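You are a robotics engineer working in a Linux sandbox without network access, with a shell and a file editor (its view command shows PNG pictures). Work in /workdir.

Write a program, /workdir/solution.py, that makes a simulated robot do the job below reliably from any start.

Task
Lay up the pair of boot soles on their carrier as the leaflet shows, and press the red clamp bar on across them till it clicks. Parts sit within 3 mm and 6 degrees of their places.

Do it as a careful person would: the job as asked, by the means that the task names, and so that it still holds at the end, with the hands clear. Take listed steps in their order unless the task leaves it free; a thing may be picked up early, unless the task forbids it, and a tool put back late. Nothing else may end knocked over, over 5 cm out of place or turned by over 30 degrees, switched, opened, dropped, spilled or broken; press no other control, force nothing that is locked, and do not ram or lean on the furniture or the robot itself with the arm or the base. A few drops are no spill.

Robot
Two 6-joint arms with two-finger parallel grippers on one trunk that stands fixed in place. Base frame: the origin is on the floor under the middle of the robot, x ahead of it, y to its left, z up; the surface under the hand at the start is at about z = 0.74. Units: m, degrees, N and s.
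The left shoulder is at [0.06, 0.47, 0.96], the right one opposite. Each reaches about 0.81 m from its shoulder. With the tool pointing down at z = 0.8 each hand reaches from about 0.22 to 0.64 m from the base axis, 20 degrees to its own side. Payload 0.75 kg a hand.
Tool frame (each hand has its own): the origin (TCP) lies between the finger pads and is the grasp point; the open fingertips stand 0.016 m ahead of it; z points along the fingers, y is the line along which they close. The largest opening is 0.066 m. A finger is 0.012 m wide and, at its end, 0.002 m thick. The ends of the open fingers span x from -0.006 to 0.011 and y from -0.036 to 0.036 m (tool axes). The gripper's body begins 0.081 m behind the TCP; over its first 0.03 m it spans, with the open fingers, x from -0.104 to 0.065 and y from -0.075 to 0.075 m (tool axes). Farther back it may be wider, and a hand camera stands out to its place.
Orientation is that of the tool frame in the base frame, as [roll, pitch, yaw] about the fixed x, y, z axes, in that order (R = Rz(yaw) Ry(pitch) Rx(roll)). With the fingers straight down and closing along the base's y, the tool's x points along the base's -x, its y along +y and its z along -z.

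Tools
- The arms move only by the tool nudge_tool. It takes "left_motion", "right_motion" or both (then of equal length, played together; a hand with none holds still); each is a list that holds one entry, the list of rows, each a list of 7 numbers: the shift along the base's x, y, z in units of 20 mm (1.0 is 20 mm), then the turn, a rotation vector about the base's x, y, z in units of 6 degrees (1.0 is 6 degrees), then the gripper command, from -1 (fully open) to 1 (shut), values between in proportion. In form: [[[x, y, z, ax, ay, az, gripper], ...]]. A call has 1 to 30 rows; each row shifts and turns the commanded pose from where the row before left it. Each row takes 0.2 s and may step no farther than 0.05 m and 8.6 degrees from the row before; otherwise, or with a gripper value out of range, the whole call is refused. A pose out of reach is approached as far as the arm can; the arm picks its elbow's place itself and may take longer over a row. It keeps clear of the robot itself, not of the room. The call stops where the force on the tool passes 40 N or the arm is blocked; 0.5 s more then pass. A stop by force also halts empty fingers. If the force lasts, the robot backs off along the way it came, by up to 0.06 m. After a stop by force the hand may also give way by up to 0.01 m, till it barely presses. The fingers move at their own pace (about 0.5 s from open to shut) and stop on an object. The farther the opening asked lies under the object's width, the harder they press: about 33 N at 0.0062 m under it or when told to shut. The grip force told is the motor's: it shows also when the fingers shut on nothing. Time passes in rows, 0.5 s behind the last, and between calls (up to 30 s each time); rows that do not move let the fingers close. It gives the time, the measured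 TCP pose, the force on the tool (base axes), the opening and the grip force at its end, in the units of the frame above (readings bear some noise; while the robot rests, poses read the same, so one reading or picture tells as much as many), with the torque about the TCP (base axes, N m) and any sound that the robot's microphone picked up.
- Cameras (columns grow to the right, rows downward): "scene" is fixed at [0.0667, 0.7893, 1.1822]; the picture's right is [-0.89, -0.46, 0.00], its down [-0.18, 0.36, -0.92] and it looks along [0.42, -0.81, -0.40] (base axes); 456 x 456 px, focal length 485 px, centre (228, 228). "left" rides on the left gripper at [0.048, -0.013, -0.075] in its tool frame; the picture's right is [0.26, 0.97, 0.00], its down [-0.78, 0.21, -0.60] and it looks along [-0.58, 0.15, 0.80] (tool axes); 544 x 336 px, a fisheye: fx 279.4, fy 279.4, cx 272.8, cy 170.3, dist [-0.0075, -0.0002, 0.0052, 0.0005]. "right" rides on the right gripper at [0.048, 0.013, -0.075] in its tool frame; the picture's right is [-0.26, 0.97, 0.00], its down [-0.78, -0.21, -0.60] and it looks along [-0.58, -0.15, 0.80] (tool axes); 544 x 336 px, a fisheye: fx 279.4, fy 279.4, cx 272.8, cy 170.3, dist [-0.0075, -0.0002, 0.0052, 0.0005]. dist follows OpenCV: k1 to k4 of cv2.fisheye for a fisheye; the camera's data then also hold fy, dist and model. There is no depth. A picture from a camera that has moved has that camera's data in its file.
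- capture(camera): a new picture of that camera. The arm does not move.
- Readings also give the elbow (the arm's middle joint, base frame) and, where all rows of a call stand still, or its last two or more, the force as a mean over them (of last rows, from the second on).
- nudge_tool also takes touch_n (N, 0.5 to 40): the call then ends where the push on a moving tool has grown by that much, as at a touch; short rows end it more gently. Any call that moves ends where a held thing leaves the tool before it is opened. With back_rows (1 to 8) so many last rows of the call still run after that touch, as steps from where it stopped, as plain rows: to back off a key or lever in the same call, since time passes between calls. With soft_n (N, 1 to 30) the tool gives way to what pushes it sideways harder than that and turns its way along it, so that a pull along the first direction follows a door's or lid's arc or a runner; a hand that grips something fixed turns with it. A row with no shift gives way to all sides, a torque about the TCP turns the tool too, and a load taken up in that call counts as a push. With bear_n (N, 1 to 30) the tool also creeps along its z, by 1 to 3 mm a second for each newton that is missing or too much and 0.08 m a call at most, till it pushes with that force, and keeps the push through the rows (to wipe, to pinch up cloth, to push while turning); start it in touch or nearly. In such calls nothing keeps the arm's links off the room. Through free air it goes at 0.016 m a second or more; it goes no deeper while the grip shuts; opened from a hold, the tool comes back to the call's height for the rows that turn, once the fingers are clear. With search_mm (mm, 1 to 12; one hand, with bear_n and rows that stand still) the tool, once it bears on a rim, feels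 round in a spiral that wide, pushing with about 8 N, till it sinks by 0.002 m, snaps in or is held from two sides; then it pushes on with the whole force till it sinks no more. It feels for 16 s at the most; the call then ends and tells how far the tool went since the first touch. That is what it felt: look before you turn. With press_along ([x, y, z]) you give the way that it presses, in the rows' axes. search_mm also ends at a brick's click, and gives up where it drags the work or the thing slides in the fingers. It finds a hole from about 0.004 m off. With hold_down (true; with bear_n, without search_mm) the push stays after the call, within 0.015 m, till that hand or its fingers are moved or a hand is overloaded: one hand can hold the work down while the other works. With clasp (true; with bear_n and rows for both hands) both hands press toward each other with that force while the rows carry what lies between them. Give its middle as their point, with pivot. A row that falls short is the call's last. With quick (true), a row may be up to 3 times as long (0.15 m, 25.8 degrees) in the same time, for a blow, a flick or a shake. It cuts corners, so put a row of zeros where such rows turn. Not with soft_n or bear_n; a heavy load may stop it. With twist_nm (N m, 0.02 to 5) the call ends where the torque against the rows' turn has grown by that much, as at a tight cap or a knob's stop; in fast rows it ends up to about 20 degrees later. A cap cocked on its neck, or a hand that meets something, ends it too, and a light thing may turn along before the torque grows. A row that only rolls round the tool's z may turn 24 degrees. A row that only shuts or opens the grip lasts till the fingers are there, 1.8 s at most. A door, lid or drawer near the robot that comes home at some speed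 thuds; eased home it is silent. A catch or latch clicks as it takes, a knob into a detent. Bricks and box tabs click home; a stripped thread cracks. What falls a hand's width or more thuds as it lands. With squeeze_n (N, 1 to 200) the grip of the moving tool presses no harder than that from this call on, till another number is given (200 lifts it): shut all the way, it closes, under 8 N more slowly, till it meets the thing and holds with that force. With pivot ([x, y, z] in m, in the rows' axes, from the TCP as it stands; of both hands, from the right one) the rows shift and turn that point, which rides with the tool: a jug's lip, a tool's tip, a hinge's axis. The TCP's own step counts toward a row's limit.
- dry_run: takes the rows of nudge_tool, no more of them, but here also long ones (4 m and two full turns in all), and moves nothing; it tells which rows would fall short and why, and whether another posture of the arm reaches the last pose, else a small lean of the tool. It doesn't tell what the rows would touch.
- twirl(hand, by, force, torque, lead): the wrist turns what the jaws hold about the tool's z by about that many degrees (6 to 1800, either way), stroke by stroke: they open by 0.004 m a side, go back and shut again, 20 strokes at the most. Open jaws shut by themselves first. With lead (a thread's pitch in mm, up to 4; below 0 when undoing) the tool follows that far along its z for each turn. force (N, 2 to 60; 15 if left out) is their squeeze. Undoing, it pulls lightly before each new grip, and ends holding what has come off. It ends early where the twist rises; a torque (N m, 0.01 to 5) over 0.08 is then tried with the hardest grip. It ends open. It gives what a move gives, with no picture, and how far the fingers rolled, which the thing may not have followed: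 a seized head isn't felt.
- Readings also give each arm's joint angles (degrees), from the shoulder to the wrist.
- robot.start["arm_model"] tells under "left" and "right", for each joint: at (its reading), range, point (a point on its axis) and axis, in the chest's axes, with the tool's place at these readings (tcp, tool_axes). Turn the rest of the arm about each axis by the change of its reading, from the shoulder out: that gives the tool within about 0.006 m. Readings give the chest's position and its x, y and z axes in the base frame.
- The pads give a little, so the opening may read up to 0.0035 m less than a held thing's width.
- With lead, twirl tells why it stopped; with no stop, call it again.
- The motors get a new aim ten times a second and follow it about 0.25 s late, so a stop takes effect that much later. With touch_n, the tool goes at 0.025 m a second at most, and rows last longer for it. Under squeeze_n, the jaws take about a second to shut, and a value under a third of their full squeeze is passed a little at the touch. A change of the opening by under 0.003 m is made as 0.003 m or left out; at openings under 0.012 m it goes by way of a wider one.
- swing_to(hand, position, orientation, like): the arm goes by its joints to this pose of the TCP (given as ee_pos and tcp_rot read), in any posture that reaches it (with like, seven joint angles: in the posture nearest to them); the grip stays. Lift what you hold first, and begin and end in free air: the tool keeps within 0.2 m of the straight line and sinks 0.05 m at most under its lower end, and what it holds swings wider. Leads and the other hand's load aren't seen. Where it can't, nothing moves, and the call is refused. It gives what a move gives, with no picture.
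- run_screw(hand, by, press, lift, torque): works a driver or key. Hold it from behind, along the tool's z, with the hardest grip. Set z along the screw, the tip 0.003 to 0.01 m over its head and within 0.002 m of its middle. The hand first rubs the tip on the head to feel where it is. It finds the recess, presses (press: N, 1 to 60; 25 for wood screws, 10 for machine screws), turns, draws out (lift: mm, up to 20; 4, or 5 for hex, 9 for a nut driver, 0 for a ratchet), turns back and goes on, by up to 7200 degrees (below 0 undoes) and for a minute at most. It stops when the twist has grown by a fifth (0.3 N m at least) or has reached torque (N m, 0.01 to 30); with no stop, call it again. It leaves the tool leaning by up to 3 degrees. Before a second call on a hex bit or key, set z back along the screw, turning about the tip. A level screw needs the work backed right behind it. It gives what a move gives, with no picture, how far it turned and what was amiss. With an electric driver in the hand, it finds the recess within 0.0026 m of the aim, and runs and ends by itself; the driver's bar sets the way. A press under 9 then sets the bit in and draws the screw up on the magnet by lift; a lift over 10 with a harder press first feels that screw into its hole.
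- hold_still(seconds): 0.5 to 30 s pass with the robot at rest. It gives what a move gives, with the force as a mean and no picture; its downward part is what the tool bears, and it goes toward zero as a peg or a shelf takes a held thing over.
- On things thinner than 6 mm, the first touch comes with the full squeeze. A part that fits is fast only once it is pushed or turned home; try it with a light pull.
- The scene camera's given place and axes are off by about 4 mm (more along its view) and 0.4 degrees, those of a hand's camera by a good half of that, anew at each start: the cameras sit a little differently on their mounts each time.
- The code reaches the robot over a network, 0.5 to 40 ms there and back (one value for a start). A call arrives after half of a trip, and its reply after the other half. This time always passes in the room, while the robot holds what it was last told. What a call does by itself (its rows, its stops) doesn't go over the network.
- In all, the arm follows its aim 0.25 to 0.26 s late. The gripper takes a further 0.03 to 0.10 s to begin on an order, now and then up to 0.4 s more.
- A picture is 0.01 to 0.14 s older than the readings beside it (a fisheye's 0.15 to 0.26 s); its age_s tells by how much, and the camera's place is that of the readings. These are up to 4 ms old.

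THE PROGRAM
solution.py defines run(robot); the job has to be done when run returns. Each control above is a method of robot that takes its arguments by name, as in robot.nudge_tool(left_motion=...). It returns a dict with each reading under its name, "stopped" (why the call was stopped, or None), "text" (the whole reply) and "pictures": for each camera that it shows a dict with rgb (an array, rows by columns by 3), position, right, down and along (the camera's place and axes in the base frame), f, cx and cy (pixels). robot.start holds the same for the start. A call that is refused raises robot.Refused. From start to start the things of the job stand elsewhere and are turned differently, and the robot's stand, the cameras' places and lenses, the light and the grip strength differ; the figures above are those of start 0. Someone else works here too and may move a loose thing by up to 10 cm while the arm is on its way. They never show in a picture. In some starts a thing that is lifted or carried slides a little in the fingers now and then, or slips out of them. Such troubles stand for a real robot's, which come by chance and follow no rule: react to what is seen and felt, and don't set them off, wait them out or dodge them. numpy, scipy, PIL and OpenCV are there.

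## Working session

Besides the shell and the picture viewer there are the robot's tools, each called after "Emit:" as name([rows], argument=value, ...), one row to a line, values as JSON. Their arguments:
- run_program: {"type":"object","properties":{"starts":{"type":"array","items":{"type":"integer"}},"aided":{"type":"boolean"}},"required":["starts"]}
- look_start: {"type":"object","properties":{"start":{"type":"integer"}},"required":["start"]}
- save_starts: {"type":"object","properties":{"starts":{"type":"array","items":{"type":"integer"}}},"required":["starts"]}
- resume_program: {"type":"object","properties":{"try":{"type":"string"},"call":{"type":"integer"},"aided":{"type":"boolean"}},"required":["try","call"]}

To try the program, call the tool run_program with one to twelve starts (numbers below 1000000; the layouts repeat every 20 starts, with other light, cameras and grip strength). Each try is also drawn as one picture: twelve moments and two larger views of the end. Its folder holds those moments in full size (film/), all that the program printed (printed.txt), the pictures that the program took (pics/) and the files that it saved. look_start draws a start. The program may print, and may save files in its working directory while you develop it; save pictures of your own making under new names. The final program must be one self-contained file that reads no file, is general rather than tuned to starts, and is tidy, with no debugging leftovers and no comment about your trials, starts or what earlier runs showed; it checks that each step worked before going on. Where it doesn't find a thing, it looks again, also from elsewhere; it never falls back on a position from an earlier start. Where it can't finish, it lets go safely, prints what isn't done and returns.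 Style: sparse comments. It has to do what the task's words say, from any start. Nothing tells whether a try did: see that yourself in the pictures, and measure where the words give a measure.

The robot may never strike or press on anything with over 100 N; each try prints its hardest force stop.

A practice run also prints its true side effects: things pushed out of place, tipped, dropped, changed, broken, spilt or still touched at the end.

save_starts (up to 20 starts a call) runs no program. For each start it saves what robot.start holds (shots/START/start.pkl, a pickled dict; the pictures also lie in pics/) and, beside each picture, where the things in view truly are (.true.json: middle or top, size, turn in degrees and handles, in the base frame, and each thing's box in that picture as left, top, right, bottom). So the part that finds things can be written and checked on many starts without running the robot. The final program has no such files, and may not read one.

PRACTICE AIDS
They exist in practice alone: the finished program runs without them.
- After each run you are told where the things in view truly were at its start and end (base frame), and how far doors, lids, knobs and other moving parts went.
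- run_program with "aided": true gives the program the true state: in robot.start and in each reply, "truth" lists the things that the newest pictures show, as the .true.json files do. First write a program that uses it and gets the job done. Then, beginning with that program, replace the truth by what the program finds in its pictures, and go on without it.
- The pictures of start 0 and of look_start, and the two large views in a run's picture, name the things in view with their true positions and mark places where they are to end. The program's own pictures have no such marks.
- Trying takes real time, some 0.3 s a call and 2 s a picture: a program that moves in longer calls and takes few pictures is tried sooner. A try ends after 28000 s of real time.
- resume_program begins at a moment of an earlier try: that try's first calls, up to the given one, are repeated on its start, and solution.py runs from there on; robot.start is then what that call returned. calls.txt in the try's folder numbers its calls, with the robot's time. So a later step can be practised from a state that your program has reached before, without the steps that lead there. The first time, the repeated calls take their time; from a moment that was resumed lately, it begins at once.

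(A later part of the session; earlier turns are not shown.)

```bash
cd /workdir; cat src/c_shapes.py src/d_vision.py
```

```text
# ---------------------------------------------------------------- shapes, each in its own frame with its underside at z = 0

TABLE, BOARD, SPACERS, PLATE, FLOOR, RIM, POST, PIN = 740.0, 749.0, 761.0, 750.5, 778.0, 782.0, 787.4, 798.3
SUNK = FLOOR - 6
SOLE = [(-149.8, 74.5), (-148.2, 61.8), (-142.6, 50.4), (-133.4, 41.4), (-120.9, 35.3), (-104.8, 32.1), (-83.3, 31.9), (-54.0, 34.5),
        (-30.7, 38.2), (-15.5, 38.6), (-1.6, 33.2), (16.4, 23.0), (35.7, 14.6), (55.1, 10.1), (76.4, 8.7), (96.7, 10.4), (113.7, 14.9),
        (127.6, 22.2), (138.3, 32.1), (145.6, 43.8), (148.8, 56.4), (147.6, 69.4), (142.2, 82.4), (133.1, 94.1), (120.3, 104.1),
        (103.6, 112.1), (83.6, 117.8), (62.8, 120.7), (41.4, 119.7), (9.8, 114.9), (-18.0, 112.5), (-46.8, 113.2), (-80.6, 115.9),
        (-103.0, 116.0), (-119.5, 113.1), (-132.5, 107.1), (-142.0, 98.4), (-147.8, 87.4)]
HEEL_GROOVE = [(0, 33.67), (15.38, 33.81), (30.63, 31.9), (44.79, 26.1), (55.02, 14.85), (58.43, 0)]
TOE_GROOVE = [(0, 45.57), (15.28, 42.15), (29.88, 36.53), (42.66, 27.57), (51.91, 15.02), (55.82, 0)]
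# x, y, z and yaw of each place in the left sole, in the carrier's frame; the right sole mirrors them
PLACES = {'heel cushion': (-104, 73.96, SUNK, 0), 'shank': (-22.06, 74.38, SUNK, -2.31), 'forefoot pad': (69.29, 64.26, SUNK, -7),
          'heel counter': (-83, 73.94, SUNK, 180), 'toe guard': (84.85, 62.44, SUNK, -6.49), 'insole': (0, 70, RIM, 0)}


def place(kind, side):
    if kind == 'clamp bar':
        return level(0, 0, POST, 90)
    x, y, z, yaw = PLACES[kind]
    return level(x, y * side, z, yaw * side)


def spline(points, count, closed=False, cut=0):
    P = np.vstack([points, points[:1]]) if closed else np.array(points, float)
    s = np.r_[0, np.cumsum(norm(np.diff(P, axis=0)))]
    P = CubicSpline(s, P, bc_type='periodic' if closed else 'not-a-knot')(np.linspace(0, s[-1], 600))
    s = np.r_[0, np.cumsum(norm(np.diff(P, axis=0)))]
    at = np.linspace(cut, s[-1] - cut, count, endpoint=not closed)
    return np.stack([np.interp(at, s, c) for c in P.T], 1)


def horseshoe(half, count, cut=0):
    return spline(np.vstack([np.multiply(half, [1, -1]), half[-2::-1]]), count, cut=cut)


def circle(radius, count):
    a = np.linspace(0, 2 * np.pi, count, endpoint=False)
    return radius * np.c_[np.cos(a), np.sin(a)]


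def trapezoid(length, rear, front, radius, count):
    V = np.array([(-length, -rear), (length, -front), (length, front), (-length, rear)]) / 2
    P = []
    for before, corner, after in zip(np.roll(V, 1, 0), V, np.roll(V, -1, 0)):
        u, v = unit(before - corner), unit(after - corner)
        half = np.arccos(u @ v) / 2
        a = np.arctan2(u[0], -u[1]) + np.linspace(0, np.pi - 2 * half, 12)
        P += list(corner + unit(u + v) * radius / np.sin(half) + radius * np.c_[np.cos(a), np.sin(a)])
    P = np.array(P + P[:1])
    s = np.r_[0, np.cumsum(norm(np.diff(P, axis=0)))]
    return np.stack([np.interp(np.linspace(0, s[-1], count, endpoint=False), s, c) for c in P.T], 1)


def tangents(P, closed=True):
    return unit(np.roll(P, -1, 0) - np.roll(P, 1, 0) if closed else np.gradient(P, axis=0, edge_order=2))


def normals(P, closed=True):
    return tangents(P, closed)[:, ::-1] * [1, -1]


def lifted(P, z):
    return np.c_[P, np.broadcast_to(z, len(P))]


class Shape:
    """A plate, flat or bent: rings around its border, the way out of it there, and convex cells that fill it."""
    grain = 1

    def __init__(self, rings, out, cells, inside, outside):
        self.rings, self.out, self.cells, self.inside, self.outside = rings, out, cells, inside, outside
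        self.along = tangents(rings.mean(1))
        self.points = np.vstack([rings[::2, 0], rings[::2, -1]])
        self.centre = (self.points.min(0) + self.points.max(0)) / 2
        self.foot = self.points[self.points[:, 2] < 0.01]

    def edges(self, eye):
        """Edge points, the way along and out of each, and its tone: 1 if lighter inside, -1 if darker, 0 if told by colour."""
        side = unit(np.cross(self.along, self.rings.mean(1) - eye))
        side *= np.sign((side * self.out).sum(1))[:, None]
        outermost = np.einsum('nij,nj->ni', self.rings, side).argmax(1)
        return self.rings[np.arange(len(side)), outermost], self.along, side, np.zeros(len(side))

    def hub(self, pinch):
        """The point about which it can turn in fingers that hold it at a spot."""
        return pinch

    def squashed(self, axis, width):
        S = pose(np.eye(3) + (width / np.ptp(self.points @ axis) - 1) * np.outer(axis, axis), (0, 0, 0))
        return Shape(apply(S, self.rings), self.out, [apply(S, cell) for cell in self.cells], apply(S, self.inside), apply(S, self.outside))

    def sunk(self, depth):
        """What shows of it in a pocket."""
        shape = copy.copy(self)
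        shape.rings = np.maximum(self.rings, [-np.inf, -np.inf, depth])
        shape.cells = [np.maximum(cell, [-np.inf, -np.inf, depth]) for cell in self.cells]
        return shape


def slab(outline, height, bevel, slices=1):
    n = normals(outline)
    rings = np.stack([lifted(outline - n * inset, z) for inset, z in ((bevel, 0), (0, bevel), (0, height - bevel), (bevel, height))], 1)
    cuts = np.linspace(outline[:, 0].min(), outline[:, 0].max(), slices + 1)
    slack = norm(outline[1] - outline[0])
    cells = [rings[(outline[:, 0] > a - slack) & (outline[:, 0] < b + slack)].reshape(-1, 3) for a, b in zip(cuts, cuts[1:])]
    return Shape(rings, lifted(n, 0), cells, lifted(np.vstack([outline - n * 2.5, outline - n * 6]), height), lifted(outline + n * 6, height))


class Wall(Shape):
    def __init__(self, groove, offset, thickness, flare, cut, heights, bow, pale):
        u = np.linspace(-1, 1, 49)
        curve = horseshoe(groove, len(u), cut)
        n = normals(curve, False)
        self.base = curve + n * (offset + thickness / 2 + bow[0] * u ** 2 + bow[1] * u ** 4)[:, None]
        self.normal, self.flare = n, flare
        self.height = CubicSpline(np.linspace(-1, 1, 9), np.r_[heights[::-1], heights[1:]])(u)

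        def sheet(share, out=0):
            return lifted(self.base + n * (out + flare * self.height * share)[:, None], self.height * share)

        rise = np.linspace(0.1, 0.9, 18)
        faces = [np.vstack([sheet(0, d), [sheet(s, d)[-1] for s in rise], sheet(1, d)[::-1], [sheet(s, d)[0] for s in rise[::-1]]])
                 for d in (-thickness / 2, thickness / 2)]
        ends, up = lifted(tangents(curve, False), 0), np.tile([0, 0, 1], (len(u), 1))
        out = np.vstack([-up, [ends[-1]] * len(rise), up, [-ends[0]] * len(rise)])
        corners = np.stack([sheet(s, d) for s in (0, 1) for d in (-thickness / 2, thickness / 2)], 1)
        cells = [corners[k:k + 3].reshape(-1, 3) for k in range(0, len(u) - 1, 2)]
        inside = np.vstack([sheet(s)[1:-1] for s in (0.15, 0.5, 0.85)])
        outside = np.vstack([sheet(0.15, 12), sheet(0.15, -12), sheet(0.85, 12), sheet(0.85, -12), sheet(1) + [0, 0, 10]])
        super().__init__(np.stack(faces, 1), out, cells, inside, outside)
        self.rings = np.maximum(self.rings, [-np.inf, -np.inf, 2 * pale])
        self.grain = 1 if pale else 0.5
        self.pale, self.top, self.shown = pale, out[:, 2] > 0, np.ones(len(out), bool)
        tips, way, across = [0, -1] * 4, tangents(sheet(1), False), lifted(n, 0)
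        self.band = (np.vstack([sheet(1, -thickness / 2)[1:-1], sheet(1, thickness / 2)[1:-1], sheet(1)[tips]]),
                     np.vstack([way[1:-1], way[1:-1], across[tips]]),
                     np.vstack([-across[1:-1], across[1:-1], way[tips] * np.tile([[-1], [1]], (4, 1))]))

    def edges(self, eye):
        """From near by, the top shows as a band: lighter than the wall's faces and, on a dark wall, darker than what lies behind."""
        edges = super().edges(eye)
        if norm(eye) > 260:
            return [a[self.shown] for a in edges]
        X, _, out = self.band
        tone = self.pale | ((unit(eye - X) * out).sum(1) > 0.08)
        return [np.concatenate([a[self.shown & ~self.top], b]) for a, b in zip(edges, (*self.band, tone))]

    def hub(self, pinch):
        k = norm(self.base - pinch[:2]).argmin().clip(3, len(self.base) - 4)
        radius = norm(self.base[k + 3] - self.base[k - 3]) / norm(self.normal[k + 3] - self.normal[k - 3])
        return pinch - np.r_[self.normal[k], 0] * min(radius, 120)

    def sunk(self, depth):
        shape = copy.copy(self)
        shape.shown = self.rings[:, 0, 2] > depth + 4
        return shape


def insole(side):
    sole = spline(SOLE, 200, True)
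    outline = (sole - normals(sole) * 8.85 - [0, PLACES['insole'][1]]) * [1, side]
    return slab(outline[::side], 5, 0.3, 24)


SHAPES = {'heel cushion': slab(circle(18.5, 60), 10, 0.7), 'shank': slab(trapezoid(89.3, 17.4, 17.4, 5.8, 110), 10, 0.7),
          'forefoot pad': slab(trapezoid(51.4, 41.5, 59.5, 10.2, 96), 10, 0.7), 'clamp bar': slab(trapezoid(210, 24, 24, 1, 180), 14, 0.5),
          'heel counter': Wall(HEEL_GROOVE, 0.89, 2.2, 0.071, 2.1, [52.9, 50.9, 45, 36.6, 25], (0.1, -0.72), True),
          'toe guard': Wall(TOE_GROOVE, 1.1, 2.0, 0.047, 0.85, [34.6, 33.5, 30.25, 26, 18.9], (0.45, -0.7), False),
          'left insole': insole(1), 'right insole': insole(-1)}


class Carrier:
    """The edges of both soles; each is lighter on its inner side."""
    cells, grain = (), 1

    def __init__(self):
        self.sole = spline(SOLE, 200, True)
        self.pockets = {'heel cushion': circle(19.5, 40), 'shank': trapezoid(91.13, 19.23, 19.23, 6.8, 70),
                        'forefoot pad': trapezoid(53.1, 43.1, 61.44, 11.05, 60)}
        curves = [(np.eye(4), lifted(self.sole, RIM), normals(self.sole), False)]
        curves += [(place(kind, 1), lifted(P, 6), -normals(P), False) for kind, P in self.pockets.items()]
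        for kind, half in (('heel counter', HEEL_GROOVE), ('toe guard', TOE_GROOVE)):
            P = horseshoe(half, 50, 2)
            curves.append((place(kind, 1), lifted(P, 6), normals(P, False), True))
        both = lambda parts: np.vstack([np.vstack(parts) * [1, side, 1] for side in (1, -1)])
        self.points = both([apply(T, P) for T, P, _, _ in curves])
        self.out = both([lifted(n, 0) @ T[:3, :3].T for T, _, n, _ in curves])
        self.groove = np.tile(np.concatenate([[groove] * len(P) for _, P, _, groove in curves]), 2)
        self.centre = np.array([0, 0, FLOOR])
        self.inside = both([lifted(self.sole - normals(self.sole) * 14, RIM)])
        self.outside = both([lifted(self.sole + normals(self.sole) * 7, RIM)])

    def edges(self, eye):
        sight = eye - self.points
        seen = ~self.groove | ((sight * self.out).sum(1) < 0.85 * sight[:, 2])
        return self.points[seen], np.cross([0, 0, 1], self.out[seen]), self.out[seen], np.ones(seen.sum())


CARRIER = Carrier()
FINGERTIP = np.array([2.4, 0, 17.3])
# one finger in the tool's frame, y counted from its pad
WEDGE = np.array([(7.2, 0.2, 17.6), (7.8, 2, 17.6), (-2.5, 0.2, 17.6), (-3, 2, 17.6), (19.3, 27.4, -40), (21, 6.5, -47), (-29.8, 7.9, -60), (-24, 28, -60)])
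BOSS = np.array([(x, y, z) for y in (6.3, 26.5) for x, z in [*(circle(9, 12) + [20.5, -51]), (22, -74), (-24, -74), (-24, -58)]])


def fingers(cell, opening):
    return [(cell + [0, opening / 2, 0]) * [1, side, 1] for side in (1, -1)]


class Fingers:
    """The straight edges of the open fingers."""
    cells, grain = (), 1
    centre = FINGERTIP

    def __init__(self, opening):
        lines = [(WEDGE[a], WEDGE[b], np.linspace(lo, hi, n), out) for a, b, lo, hi, n, out in
                 ((1, 4, 0.04, 0.6, 24, (1, 0, 0)), (2, 6, 0.04, 0.75, 24, (0, -1, 0)), (0, 2, 0.25, 0.75, 6, (0, -1, 1)))]
        self.points = np.vstack(fingers(np.vstack([a + (b - a) * t[:, None] for a, b, t, _ in lines]), opening))
        self.along = np.vstack(fingers(np.vstack([[unit(b - a)] * len(t) for a, b, t, _ in lines]), 0))
        self.out = np.vstack(fingers(np.vstack([[out] * len(t) for _, _, t, out in lines]), 0))

    def edges(self, eye):
        return self.points, self.along, self.out, -np.ones(len(self.out))


# ---------------------------------------------------------------- pictures


def mount(hand):
    s = SIDE[hand]
    return shift(47.7, -12.8 * s, -74.8) @ turn(2, -14.85 * s) @ turn(1, -36.64) @ turn(2, 90)


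def ramp(value, zero, one):
    return np.clip((value - zero) / (one - zero), 0, 1)


def sample(image, uv):
    flat = np.clip(uv, -9, 9999).reshape(-1, 2).astype(np.float32)
    rows = np.resize(flat, (-(-len(flat) // 1024) or 1, 1024, 2))
    values = cv2.remap(image, rows, None, cv2.INTER_LINEAR, borderMode=cv2.BORDER_REPLICATE)
    return values.reshape(-1, *image.shape[2:])[:len(flat)].reshape(uv.shape[:-1] + image.shape[2:])


class View:
    """A hand camera's picture. Its pose, T, is the best estimate of the true one."""

    def __init__(self, picture, arm, white):
        self.hand, self.opening = arm.hand, arm.opening
        self.rgb = picture['rgb'].astype(np.float32)
        self.focal, self.middle, self.dist = np.array([picture['f'], picture['fy']]), np.array([picture['cx'], picture['cy']]), picture['dist']
        axes = Rotation.from_matrix(np.array([picture['right'], picture['down'], picture['along']]).T).as_matrix()
        self.T = pose(axes, np.array(picture['position']) * 1000)
        self.q = arm.q + np.linalg.lstsq(jacobian(arm.hand, arm.q), gap_between(self.T @ inv(mount(arm.hand)), fk(arm.hand, arm.q)), rcond=None)[0]
        self.white = white
        self.frame = np.zeros(self.rgb.shape[:2], np.uint8)
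        v, u = np.indices(self.frame.shape)
        self.frame[3:-3, 3:-3] = 1
        self.frame[np.hypot(u - self.middle[0], v - self.middle[1]) > 295] = 0
        self.free = self.frame
        self.likeness = {}

    def project(self, X, T=np.eye(4)):
        c = apply(inv(self.T) @ T, X)
        r = norm(c[..., :2]) + 1e-9
        a = np.minimum(np.arctan2(r, c[..., 2]), 1.6)
        return c[..., :2] * (a * np.polyval([*self.dist[::-1], 1], a * a) / r)[..., None] * self.focal + self.middle

    def paint(self, cells, T, grow=0, scale=1):
        mask = np.zeros(np.multiply(self.frame.shape, scale), np.uint8)
        for cell in cells:
            uv = (self.project(cell, T) + 0.5) * scale - 0.5
            cv2.fillConvexPoly(mask, cv2.convexHull((uv * 16).astype(np.int32)), 1, 8, 4)
        return cv2.dilate(mask, cv2.getStructuringElement(cv2.MORPH_ELLIPSE, (2 * grow + 1,) * 2)) if grow else mask

    def hide_fingers(self, tool):
        cells = [(c[:, None] + (c - c[:, None]) * np.array([0, 0.25, 0.5])[:, None, None, None]).reshape(-1, 3) for c in fingers(WEDGE, self.opening)]
        self.free = self.frame & ~self.paint(cells, tool, 3) & ~self.paint(fingers(BOSS, self.opening), tool, 5) & 1

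    def without(self, parts):
        """The pixels that show neither the fingers nor any of these parts."""
        mask = self.free
        for part in parts:
            mask = mask & ~self.paint(part.shape.cells, part.pose, 4) & 1
        return mask

    def colour(self, name):
        """How much each pixel looks like a thing of that colour, 0 to 1. A clipped channel may truly be brighter."""
        if name not in self.likeness:
            rgb = cv2.GaussianBlur(self.rgb, (0, 0), 0.7)
            clipped, rgb = ramp(rgb, 242, 252), rgb / self.white.astype(np.float32)
            self.likeness[name] = np.max([likeness(rgb + clipped * (gain * rgb.max(2, keepdims=True) - rgb), name) for gain in (1, 1.18)], 0)
        return self.likeness[name]


def outline(view, shape, T, free):
    """The visible edge points of a shape, their pixels, and the outward normals and tones there."""
    X, along, out, tone = shape.edges(apply(inv(T), view.T[:3, 3]))
    uv = view.project(X, T)
    n = unit(view.project(X + along * 0.01, T) - uv)[:, ::-1] * [1, -1]
    spread = (n * (view.project(X + out * 0.01, T) - uv)).sum(1) * 100
    n *= np.sign(spread)[:, None]
    seen = (sample(free, uv) > 0) & (abs(spread) > 0.4)
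    if shape.cells:
        seen &= (tone != 0) | (sample(view.paint(shape.cells, T, scale=2), (uv + n * 1.5) * 2 + 0.5) == 0)
    return X[seen], uv[seen], n[seen], tone[seen, None]


def find_edges(view, colour, uv, n, tone, reach):
    """Offset along each normal to the likeliest edge, and whether there is one."""
    s = np.arange(-reach - 2.5, reach + 2.6, 0.5)
    line = uv[:, None] + n[:, None] * s[:, None]
    slope = gaussian_filter1d(sample(view.rgb, line), 1.2, axis=1, order=1) * 2
    like = sample(view.colour(colour), line)
    strength = np.where(tone, -tone * slope.mean(2), norm(slope) / 1.7)
    worth = np.where(tone, 1, 0.15 + np.clip(np.roll(like, 4, 1) - np.roll(like, -4, 1), 0, 1))
    peak = (strength > np.roll(strength, 1, 1)) & (strength >= np.roll(strength, -1, 1)) & (strength > 2.5) & (abs(s) <= reach)
    score = np.where(peak, worth * np.sqrt(abs(strength)) * np.exp(-1.5 * (s / reach) ** 2), 0)
    k = score.argmax(1).clip(1, len(s) - 2)
    a, b, c = (strength[np.arange(len(k)), k + d] for d in (-1, 0, 1))
    return s[k] + (0.25 * (a - c) / np.minimum(a - 2 * b + c, -1e-6)).clip(-0.5, 0.5), score.max(1) > 0


class Fit:
    """Pose of a shape refined on its edges in some views. A prior is a pose and its spread in the axes of a frame."""

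    def __init__(self, views, shape, colour, T, spread, prior=None, frame=None, free=None):
        prior = T if prior is None else prior
        frame = pose(np.eye(3), apply(prior, shape.centre)) if frame is None else frame
        free = free or [view.free for view in views]
        stiffness = np.diag(1 / np.square(spread))
        self.T = T
        for reach in np.maximum(np.array([6, 5, 4, 3, 2, 2]) * shape.grain, 2):
            away = gap_between(inv(frame) @ self.T @ inv(prior) @ frame, np.eye(4))
            H, b, misses = stiffness.copy(), -stiffness @ away, []
            for view, mask in zip(views, free):
                X, uv, n, tone = outline(view, shape, self.T, mask)
                if len(X) < 3:
                    continue
                offset, found = find_edges(view, colour, uv, n, tone, reach)
                X = apply(inv(frame) @ self.T, X)
                G = np.stack([((view.project(X + d * 0.01, frame) - uv) * n).sum(1) * 100 for d in np.eye(3)], 1)
                J = np.hstack([G, np.radians(np.cross(X, G))])
                weight = found / (1 + (offset / (0.25 * reach)) ** 2) / (0.4 * reach) ** 2
                H += J.T * weight @ J
                b += J.T * weight @ offset
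                misses += list(np.where(found, abs(offset), 9))
            self.T = frame @ twist(np.linalg.solve(H, b)) @ inv(frame) @ self.T
        self.count = len(misses)
        self.share = np.sum(np.exp(-0.5 * np.square(np.divide(misses, 0.8 if len(views) == 1 else 1.3)))) / (self.count + 5)
        self.covariance = inv(H)


JITTER = np.vstack([np.zeros(6), np.random.default_rng(0).normal(size=(200, 6))])


def lock(views, shape, colour, T, span, spread, frame=None, free=None, tries=3):
    """Search the poses within a span of T for the shape's contrast, and refine the best of them."""
    frame = pose(np.eye(3), apply(T, shape.centre)) if frame is None else frame
    free = free or [view.free for view in views]
    moved = lambda d: frame @ shift(*d.T[:3]) @ turn(0, d.T[3]) @ turn(1, d.T[4]) @ turn(2, d.T[5]) @ inv(frame) @ T
    likes = [cv2.GaussianBlur(np.dstack([view.colour(colour), view.colour('light')]), (0, 0), 1.5 * shape.grain) for view in views]

    def contrast(d, about):
        score = -0.5 * np.square(d / spread).sum(1)
        for view, mask, like in zip(views, free, likes):
            X, _, n, tone = (a[::len(a) // 200 + 1] for a in outline(view, shape, about, mask))
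            uv, n = view.project(X, moved(d)), 2.5 * shape.grain * n
            step = np.tanh(3 / shape.grain * (sample(like, uv - n) - sample(like, uv + n)))
            score += (np.where(tone.T, tone.T * step[..., 1], step[..., 0]) * sample(mask, uv)).sum(1)
        return score

    grid = np.stack(np.meshgrid(*[np.linspace(-s, s, 2 * int(min(np.ceil(s / 2), 6)) + 1) for s in span]), -1).reshape(-1, 6)
    score, fits = contrast(grid, T), []
    for _ in range(tries):
        best = grid[score.argmax()]
        score[abs(grid - best).max(1) < 3.1] = -np.inf
        for scale in (1, 1, 0.6, 0.4) * (shape.grain < 1):
            near = best + JITTER * scale * np.minimum(spread, 2) / 1.5
            best = near[contrast(near, moved(best)).argmax()]
        fits.append(Fit(views, shape, colour, moved(best), spread, T, frame, free))
        if fits[-1].share > 0.8 or np.isinf(score).all():
            break
    return max(fits, key=lambda fit: fit.share)


def search(views, free, shape, colour, z, box, yaws, count=2, cell=2.5):
    """Level poses at height z, anywhere in a box of the table, at which all views show the shape's colour and none around it."""
    x, y = np.meshgrid(np.arange(box[0], box[1], cell), np.arange(box[2], box[3], cell), indexing='ij')
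    points = np.vstack([shape.inside, shape.outside])
    weights = np.r_[np.full(len(shape.inside), 1 / len(shape.inside)), np.full(len(shape.outside), -1 / len(shape.outside))]
    floors = np.round((points[:, 2] - points[0, 2]) / 8) * 8 + points[0, 2]
    centre = shape.centre * [1, 1, 0]
    half = int(norm(points[:, :2] - centre[:2]).max() / cell) + 2
    scores = np.zeros((len(yaws),) + x.shape, np.float32)
    for floor in np.unique(floors):
        uvs = [view.project(np.stack([x, y, np.full_like(x, z + floor)], -1)) for view in views]
        like = np.array([sample(view.colour(colour), uv) for view, uv in zip(views, uvs)])
        seen = np.array([sample(mask, uv) for mask, uv in zip(free, uvs)]) > 0
        layer = np.where(seen.any(0), (np.where(seen, like, 9).min(0) + (like * seen).sum(0) / np.maximum(seen.sum(0), 1)) / 2, 0.2)
        for score, yaw in zip(scores, yaws):
            kernel = np.zeros((2 * half + 1,) * 2, np.float32)
            i, j, _ = (np.round(apply(turn(2, yaw), points[floors == floor] - centre) / cell).astype(int) + half).T
            np.add.at(kernel, (i, j), weights[floors == floor])
            score += cv2.filter2D(layer.astype(np.float32), -1, kernel)
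    found = []
    for _ in range(count):
        k, i, j = np.unravel_index(scores.argmax(), scores.shape)
        found.append((scores[k, i, j], level(x[i, j], y[i, j], z, yaws[k]) @ shift(*-centre)))
        scores[abs(wrap(np.array(yaws) - yaws[k])) < 35, max(i - 5, 0):i + 6, max(j - 5, 0):j + 6] = -9
    return found


def covered(view, shape, colour, T, free):
    """The likeness of each pixel that the shape would fill."""
    return view.colour(colour)[(view.paint(shape.cells, T) & free).view(bool)]


def tumble(views, free, shape, colour, T):
    """The pose about where T is, however tilted, in which the shape covers most of its colour."""
    random, middle = np.random.default_rng(0), shift(*shape.centre)
    scored = lambda P: (sum((covered(view, shape, colour, P, mask) - 0.45).sum() for view, mask in zip(views, free)), P)
    pool = [scored(T)]
    for scale in np.geomspace(1, 0.05, 16):
        pool += [scored(P @ middle @ twist(random.normal(size=6) * scale * np.repeat([8, 30], 3)) @ inv(middle))
                 for _, P in pool for _ in range(120 // len(pool))]
        pool = sorted(pool, key=lambda entry: -entry[0])[:8]
    T = pool[0][1]
    return T if T[2, 2] > 0 or isinstance(shape, Wall) else T @ middle @ turn(0, 180) @ inv(middle)


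# ---------------------------------------------------------------- where the arms and the carrier truly are


class Calibration:
    """Kalman filter over each arm's joint offsets, flex and camera mount, and the carrier's x, y and yaw."""
    SPREAD = [2, 2, 2, 3, 3, 3] + [0.08, 0.15, 0.5, 1.0] + [0.2, 0.2, 0.2, 0.3, 0.3, 0.3]

    def __init__(self):
        self.x = np.zeros(2 * len(self.SPREAD) + 3)
        self.P = np.diag(np.square(self.SPREAD * 2 + [0, 0, 0]))
        self.mounts, self.mounted = {hand: mount(hand) for hand in SIDE}, dict.fromkeys(SIDE, False)

    def block(self, hand):
        return np.arange(len(self.SPREAD)) + len(self.SPREAD) * (hand == 'right')

    def offsets(self, hand, q, x=None):
        own = (self.x if x is None else x)[self.block(hand)]
        return own[:6] + np.r_[0, own[6:10], 0] * (gravity(hand, q) - [0, 8, 4, 0, 0, 0])

    def tool(self, hand, q, x=None):
        return fk(hand, q + self.offsets(hand, q, x))

    def mount(self, hand, x=None):
        return shift(*FINGERTIP) @ twist((self.x if x is None else x)[self.block(hand)][10:]) @ shift(*-FINGERTIP) @ self.mounts[hand]

    def camera(self, view, x=None):
        return self.tool(view.hand, view.q, x) @ self.mount(view.hand, x)

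    def reading(self, hand, q):
        """What the joints read when they truly stand at q."""
        return q - self.offsets(hand, q - self.offsets(hand, q))

    def carrier(self, x=None):
        a, b, yaw = (self.x if x is None else x)[-3:]
        return level(a, b, 0, yaw)

    def loosen(self, mm, T=None):
        if T is not None:
            self.x[-3:] = T[0, 3], T[1, 3], heading(T)
        self.P[-3:, -3:] += np.diag([mm, mm, mm / 4]) ** 2

    def update(self, view, fit):
        """Take in a fit of the carrier in a view."""
        seen, middle = inv(view.T) @ fit.T, shift(*CARRIER.centre)
        miss = lambda x: gap_between(self.camera(view, x) @ seen @ middle, self.carrier(x) @ middle)
        noise = 4 * fit.covariance + np.diag([0.4] * 3 + [0.1] * 3) ** 2
        x = self.x.copy()
        for _ in range(2):
            r = miss(x)
            H = np.zeros((6, len(x)))
            for k in [*self.block(view.hand), -3, -2, -1]:
                H[:, k] = (r - miss(x + np.eye(len(x))[k] * 1e-3)) * 1e3
            K = self.P @ H.T @ inv(H @ self.P @ H.T + noise)
            x = self.x + K @ (r + H @ (x - self.x))
        self.x, self.P = x, self.P - K @ H @ self.P
        self.P = (self.P + self.P.T) / 2
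        view.T = self.camera(view)
        view.carrier = view.T @ seen
```

```bash
cd /workdir; cat src/e_colour.py src/f_plan.py
```

```text
def likeness(rgb, name):
    r, g, b = np.moveaxis(np.log(rgb + 6), -1, 0)
    light, red, blue = np.exp((r + g + b) / 3), r - g, b - g
    return {'light': lambda: ramp(np.log(light), 3.4, 5.3),
            'blue': lambda: ramp(blue - red, 0.25, 0.6) * ramp(blue, 0.08, 0.22) * np.maximum(ramp(light, 60, 95), ramp(red, -0.7, -0.9)),
            'yellow': lambda: ramp(blue, -0.28, -0.55) * ramp(red, 0.32, 0.2),
            'orange': lambda: ramp(red, 0.16, 0.32) * ramp(blue, -0.15, -0.35),
            'teal': lambda: ramp(red, -0.3, -0.6) * ramp(blue, 0.25, 0.12),
            'red': lambda: ramp(red, 0.3, 0.7) * ramp(blue, -0.3, -0.15),
            'white': lambda: ramp(np.hypot(red - 0.01, blue + 0.03), 0.17, 0.07) * ramp(light, 50, 75),
            'black': lambda: np.maximum(ramp(np.hypot(red + 0.01, blue - 0.02), 0.22, 0.08) * ramp(light, 190, 80), ramp(light, 60, 35))}[name]()


# ---------------------------------------------------------------- room for the hand


def cloud(cells, spacing):
    """Points along the edges and diagonals of convex cells."""
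    P = []
    for cell in cells:
        a, b = (cell[k] for k in np.triu_indices(len(cell), 1))
        P.append((a + (b - a) * np.linspace(0, 1, 40)[:, None, None]).reshape(-1, 3))
    P = np.vstack(P)
    return P[np.unique(np.round(P / spacing), axis=0, return_index=True)[1]]


def box(x, y, z):
    return np.stack(np.meshgrid(x, y, z), -1).reshape(-1, 3).astype(float)


FINGER = np.vstack([WEDGE, cloud([WEDGE], 6), cloud([BOSS], 16)])
BODY = [box((-20, 20), (-75, 75), (-81, -111)), box((30, 66), (-35, 35), (-68, -111)), box((-104, -60), (-25, 25), (-93, -111))]
BODY = np.vstack(BODY + [cloud(BODY, 22)])


def hand_points(opening):
    return np.vstack(fingers(FINGER, opening) + [BODY])


class Relief:
    """Height of whatever stands at each spot, from polygons with their heights."""
    CELL, CORNER, SIZE = 2, np.array([-200, -900]), (900, 640)

    def __init__(self, patches, ground):
        self.maps = {0: np.full(self.SIZE, ground, np.float32)}
        for height, polygon in sorted(patches, key=lambda patch: patch[0]):
            cv2.fillPoly(self.maps[0], [((polygon[:, :2] - self.CORNER) / self.CELL * 16).astype(np.int32)], float(height), 8, 4)

    def clearance(self, X, margin=0):
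        """How far the lowest of some points lies over all that is within a margin of it."""
        if margin not in self.maps:
            self.maps[margin] = cv2.dilate(self.maps[0], cv2.getStructuringElement(cv2.MORPH_ELLIPSE, (margin // self.CELL * 2 + 1,) * 2))
        j, i = np.moveaxis(np.rint((X[..., :2] - self.CORNER) / self.CELL).astype(int), -1, 0)
        return (X[..., 2] - self.maps[margin][i.clip(0, self.SIZE[0] - 1), j.clip(0, self.SIZE[1] - 1)]).min(-1)


def patches(cells, T):
    placed = [apply(T, cell).astype(np.float32) for cell in cells]
    return [(P[:, 2].max(), cv2.convexHull(P[:, :2].copy())[:, 0]) for P in placed]


def fixtures(carrier, desk):
    """The carrier, and room left for the leaflet and other things that lie behind and beside the boards."""
    inner = CARRIER.sole - normals(CARRIER.sole) * 3.5
    rim = np.vstack([CARRIER.sole, CARRIER.sole[:1], inner[:1], inner[::-1]])
    own = [(z, P * [1, side]) for side in (1, -1) for z, P in ((FLOOR, CARRIER.sole), (RIM, rim))]
    own += [(PLATE, trapezoid(330, 270, 270, 1, 200)), (POST + 1, circle(9.5, 16)), (PIN, circle(4.5, 12))]
    strip = lambda x, y0, y1: np.array([(x, y0), (900, y0), (900, y1), (x, y1)])
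    others = [(760 + 1.3 * k, strip(235 + k, -300, 200)) for k in range(0, 180, 15)] + [(790, strip(235, -700, 700))]
    others += [(815, strip(-300, 530 * side, 900 * side)) for side in (1, -1)]
    return [(z, apply(T, lifted(P, 0))) for T, flat in ((carrier, own), (desk, others)) for z, P in flat]


def spacers(part):
    """The two blocks that an insole lies on at first."""
    return [(SPACERS, apply(part.pose, lifted(trapezoid(26, 46, 46, 1, 40) + [x, 4 * part.side], 0))) for x in (-88, 80)]


def strain(hand, T):
    """How near a pose of the tool takes the joints to their limits; infinite where it is out of reach."""
    _, upper, elbow, forearm, pitch, roll = np.moveaxis(ik(hand, T)[0], -1, 0)
    near = np.array([ramp(upper, 55, 67), ramp(elbow - KINK, 40, 10), ramp(abs(forearm), 80, 150),
                     ramp(pitch, 30, 10), ramp(pitch, 105, 120), ramp(abs(roll), 148, 168)])
    return np.where((near >= 1).any(0), np.inf, (near ** 2).sum(0))


def awkwardness(hand, tools, opening, relief):
    """Cost of working at each of some poses of the tool."""
    cost = strain(hand, tools) + strain(hand, shift(z=45) @ tools)
    able = np.isfinite(cost)
    X = apply(tools[able], hand_points(opening))
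    body = relief.clearance(X[:, -len(BODY):], 14)
    tight, loose = np.minimum(relief.clearance(X, 2), body), relief.clearance(X, 6)
    cost[able] += np.select([tight < -16, tight < -1.5], [np.inf, 12 - tight], ramp(loose, 0, -6)) + 2 * ramp(body, 15, 0)
    return cost


# ---------------------------------------------------------------- the parts and how to hold them

# colour, width between the fingers, depth of the seat, play in it, turns that leave the part alike
KINDS = {'heel cushion': ('blue', 38, 6, 1.0, range(0, 360, 15)), 'shank': ('yellow', 18, 6, 1.1, (0, 180)),
         'forefoot pad': ('orange', 55, 6, 1.0, (0,)), 'heel counter': ('white', 3, 6, 1.6, (0,)), 'toe guard': ('black', 3, 6, 1.6, (0,)),
         'insole': ('teal', 57, 0, 1.5, (0,)), 'clamp bar': ('red', 24, PIN - POST, 3.0, (0, 180))}
# where the left insole's waist can lie, with the insole across both soles between the post and the walls
CROSSINGS = [(-47, -10, 89), (-46, 0, 89), (-45, 10, 89), (-45, 20, 89), (-45, 40, 87), (-46, 60, 87), (45, 0, -91), (47, -20, -89)]


def pinches(kind, side, shape):
    """Frames whose y is a line to close along and whose origin is for the lowest corner of the fingers, with their costs."""
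    if isinstance(shape, Wall):
        found = []
        for k in range(6, 43, 3):
            n, z = np.r_[shape.normal[k], 0], max(shape.height[k] - 15, 12)
            up, along = unit(n * shape.flare + [0, 0, 1]), np.cross([0, 0, 1], n)
            found.append((pose(np.c_[along, np.cross(up, along), up], np.r_[shape.base[k], z] + n * shape.flare * z), ((k - 24) / 24) ** 2))
        return found
    return {'heel cushion': [(level(0, 0, 4.6, yaw), 0) for yaw in range(0, 180, 15)],
            'shank': [(level(x, 0, 4.6, 0), (x / 25) ** 2) for x in range(-30, 31, 10)],
            'forefoot pad': [(level(0, 0, 4.6, 90), 0)] + [
                (level(15.5 - 17.6 * np.tan(np.radians(abs(yaw))), 0, 4.4, yaw), (yaw / 18) ** 2) for yaw in (-24, -17, -10, 10, 17, 24)],
            'insole': [(level(x, y * side, z, yaw * side), yaw / 10 + (z == 0)) for x, y, yaw in ((-22, 5.6, 0), (-34, 5.1, 3)) for z in (0, -2.7)],
            'clamp bar': [(level(x, 0, 4, 0), (x / 45) ** 2) for x in range(-60, 61, 20)]}[kind]


def in_sight(hand, X, opening):
    """Which points in the tool's frame its camera sees past the fingers."""
    eye, c = mount(hand)[:3, 3], unit(apply(inv(mount(hand)), X))
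    framed = (abs(unit(c[..., :2]) * np.arccos(c[..., 2:])) < [0.9, 0.56]).all(-1)
    front = np.cross(WEDGE[4] - WEDGE[1], [0, 1, 0])
    way = (WEDGE[1] - eye) @ front / ((X - eye) @ front)
    _, y, z = np.moveaxis(eye + (X - eye) * way[..., None], -1, 0)
    return framed & ~((0 < way) & (way < 1) & (0 < abs(y) - opening / 2) & (abs(y) - opening / 2 < 11 - 0.45 * z))


class Part:
    def __init__(self, kind, side):
        self.kind, self.side = kind, side
        self.name = {1: 'left ', -1: 'right ', 0: ''}[side] + kind
        self.shape = SHAPES.get(self.name) or SHAPES[kind]
        self.colour, self.width, self.depth, self.play, self.turns = KINDS[kind]
        self.opening = min(self.width + 15, 66)
        self.place = place(kind, side)
        self.pose, self.seated = None, False
        self.grasps, self.costs = self.ways_to_hold()

    def ways_to_hold(self):
        """Poses of the tool in the part's frame. Those cost least that give the hand's camera a full view from above."""
        frames, costs = map(np.array, zip(*pinches(self.kind, self.side, self.shape)))
        k, flip, lean = (a.ravel() for a in np.meshgrid(range(len(frames)), (0, 180), np.arange(-50, 46, 5)))
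        tips = shift(-0.1 * lean, 0, 5 * abs(np.sin(np.radians(lean))))
        tools = frames[k] @ turn(2, flip) @ tips @ turn(1, lean) @ DOWN @ shift(*-FINGERTIP)
        shown = np.array([in_sight(hand, apply(inv(tools), self.shape.points), self.width - 3).mean(1) for hand in SIDE])
        cost = costs[k] + ((lean - 20) / 40) ** 2 + (lean / 45) ** 2 + 2 * (1 - shown) ** 2
        cost += 6 * ramp(lean, 10, -10) * (self.kind == 'toe guard')
        free = Relief(patches(self.shape.cells, np.eye(4)), -99).clearance(apply(tools, hand_points(self.opening)), 2) > 0
        return tools[free], cost[:, free]

    def shun(self, grasp):
        self.costs = self.costs + 1.5 * ramp(norm(self.grasps[:, :3, 3] - grasp[:3, 3]) + 40 * norm(self.grasps[:, :3, 0] - grasp[:3, 0]), 30, 5)

    def places(self, carrier):
        return carrier @ self.place @ turn(2, np.array(self.turns))


def stations(part, carrier, desk, relief):
    """Free spots where a part can be put down to be taken anew: on a board, or, for an insole, across the soles."""
    T = np.array([level(x, y * side, 0, yaw) for side in (1, -1) for x, y in ((-70, 195), (0, 195), (-60, 235), (0, 235), (60, 235), (-60, 285), (0, 285))
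                  for yaw in range(0, 360, 30)]) @ shift(*-part.shape.centre[:2])
    top = lambda T, margin: -relief.clearance(apply(T, lifted(np.vstack([part.shape.points, part.shape.inside])[:, :2], 0)), margin)
    T = shift(z=BOARD) @ desk @ T[(top(desk @ T, 8) < BOARD + 2) & (abs(apply(T, part.shape.foot)[..., 1]).min(1) > 160)]
    if part.kind == 'insole':
        x, y, yaw = np.transpose(CROSSINGS)
        across = carrier @ level(x, y * part.side, 0, yaw * part.side) @ shift(22, -5.6 * part.side)
        T = np.vstack([T, shift(z=top(across, 0)) @ across])
    return T[T[:, 2, 3] < POST]


def plan(part, carrier, desk, relief, held=None, aside=False):
    """The cheapest hand and grasp, and where to take the part with them: to its place, or to a station on the way there."""
    def costs(poses, hands=SIDE, grasps=part.grasps, own=part.costs / 2):
        tools = (poses[:, None] @ grasps).reshape(-1, 4, 4)
        return np.stack([awkwardness(hand, tools, part.opening, relief).reshape(len(poses), len(grasps)) for hand in hands], 1) + own

    goals, slack = part.places(carrier), shift(z=5 if held else 1.5)
    lands = slack @ goals
    first = ([held[0]], held[1][None], 0) if held else (list(SIDE), part.grasps, part.costs / 2)
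    start = 0 if held else costs(part.pose[None])
    total = start + costs(lands, *first) + 100 * aside
    if total.min() > 4.5 + 2 * bool(held):
        halts = stations(part, carrier, desk, relief)
        take, leave = costs(halts), costs(slack @ halts)
        onward = (take + costs(lands).min(0)).min((1, 2), initial=np.inf) + 3
        onward = np.minimum(onward, (take + (leave + onward[:, None, None]).min(0, initial=np.inf)).min((1, 2), initial=np.inf) + 3)
        total = np.vstack([total, start + (costs(slack @ halts, *first) if held else leave) + onward[:, None, None]])
        goals = np.vstack([goals, halts])
    goal, hand, grasp = np.unravel_index(total.argmin(), total.shape)
    return total.min(), first[0][hand], first[1][grasp], goals[goal], goal < len(lands)
```

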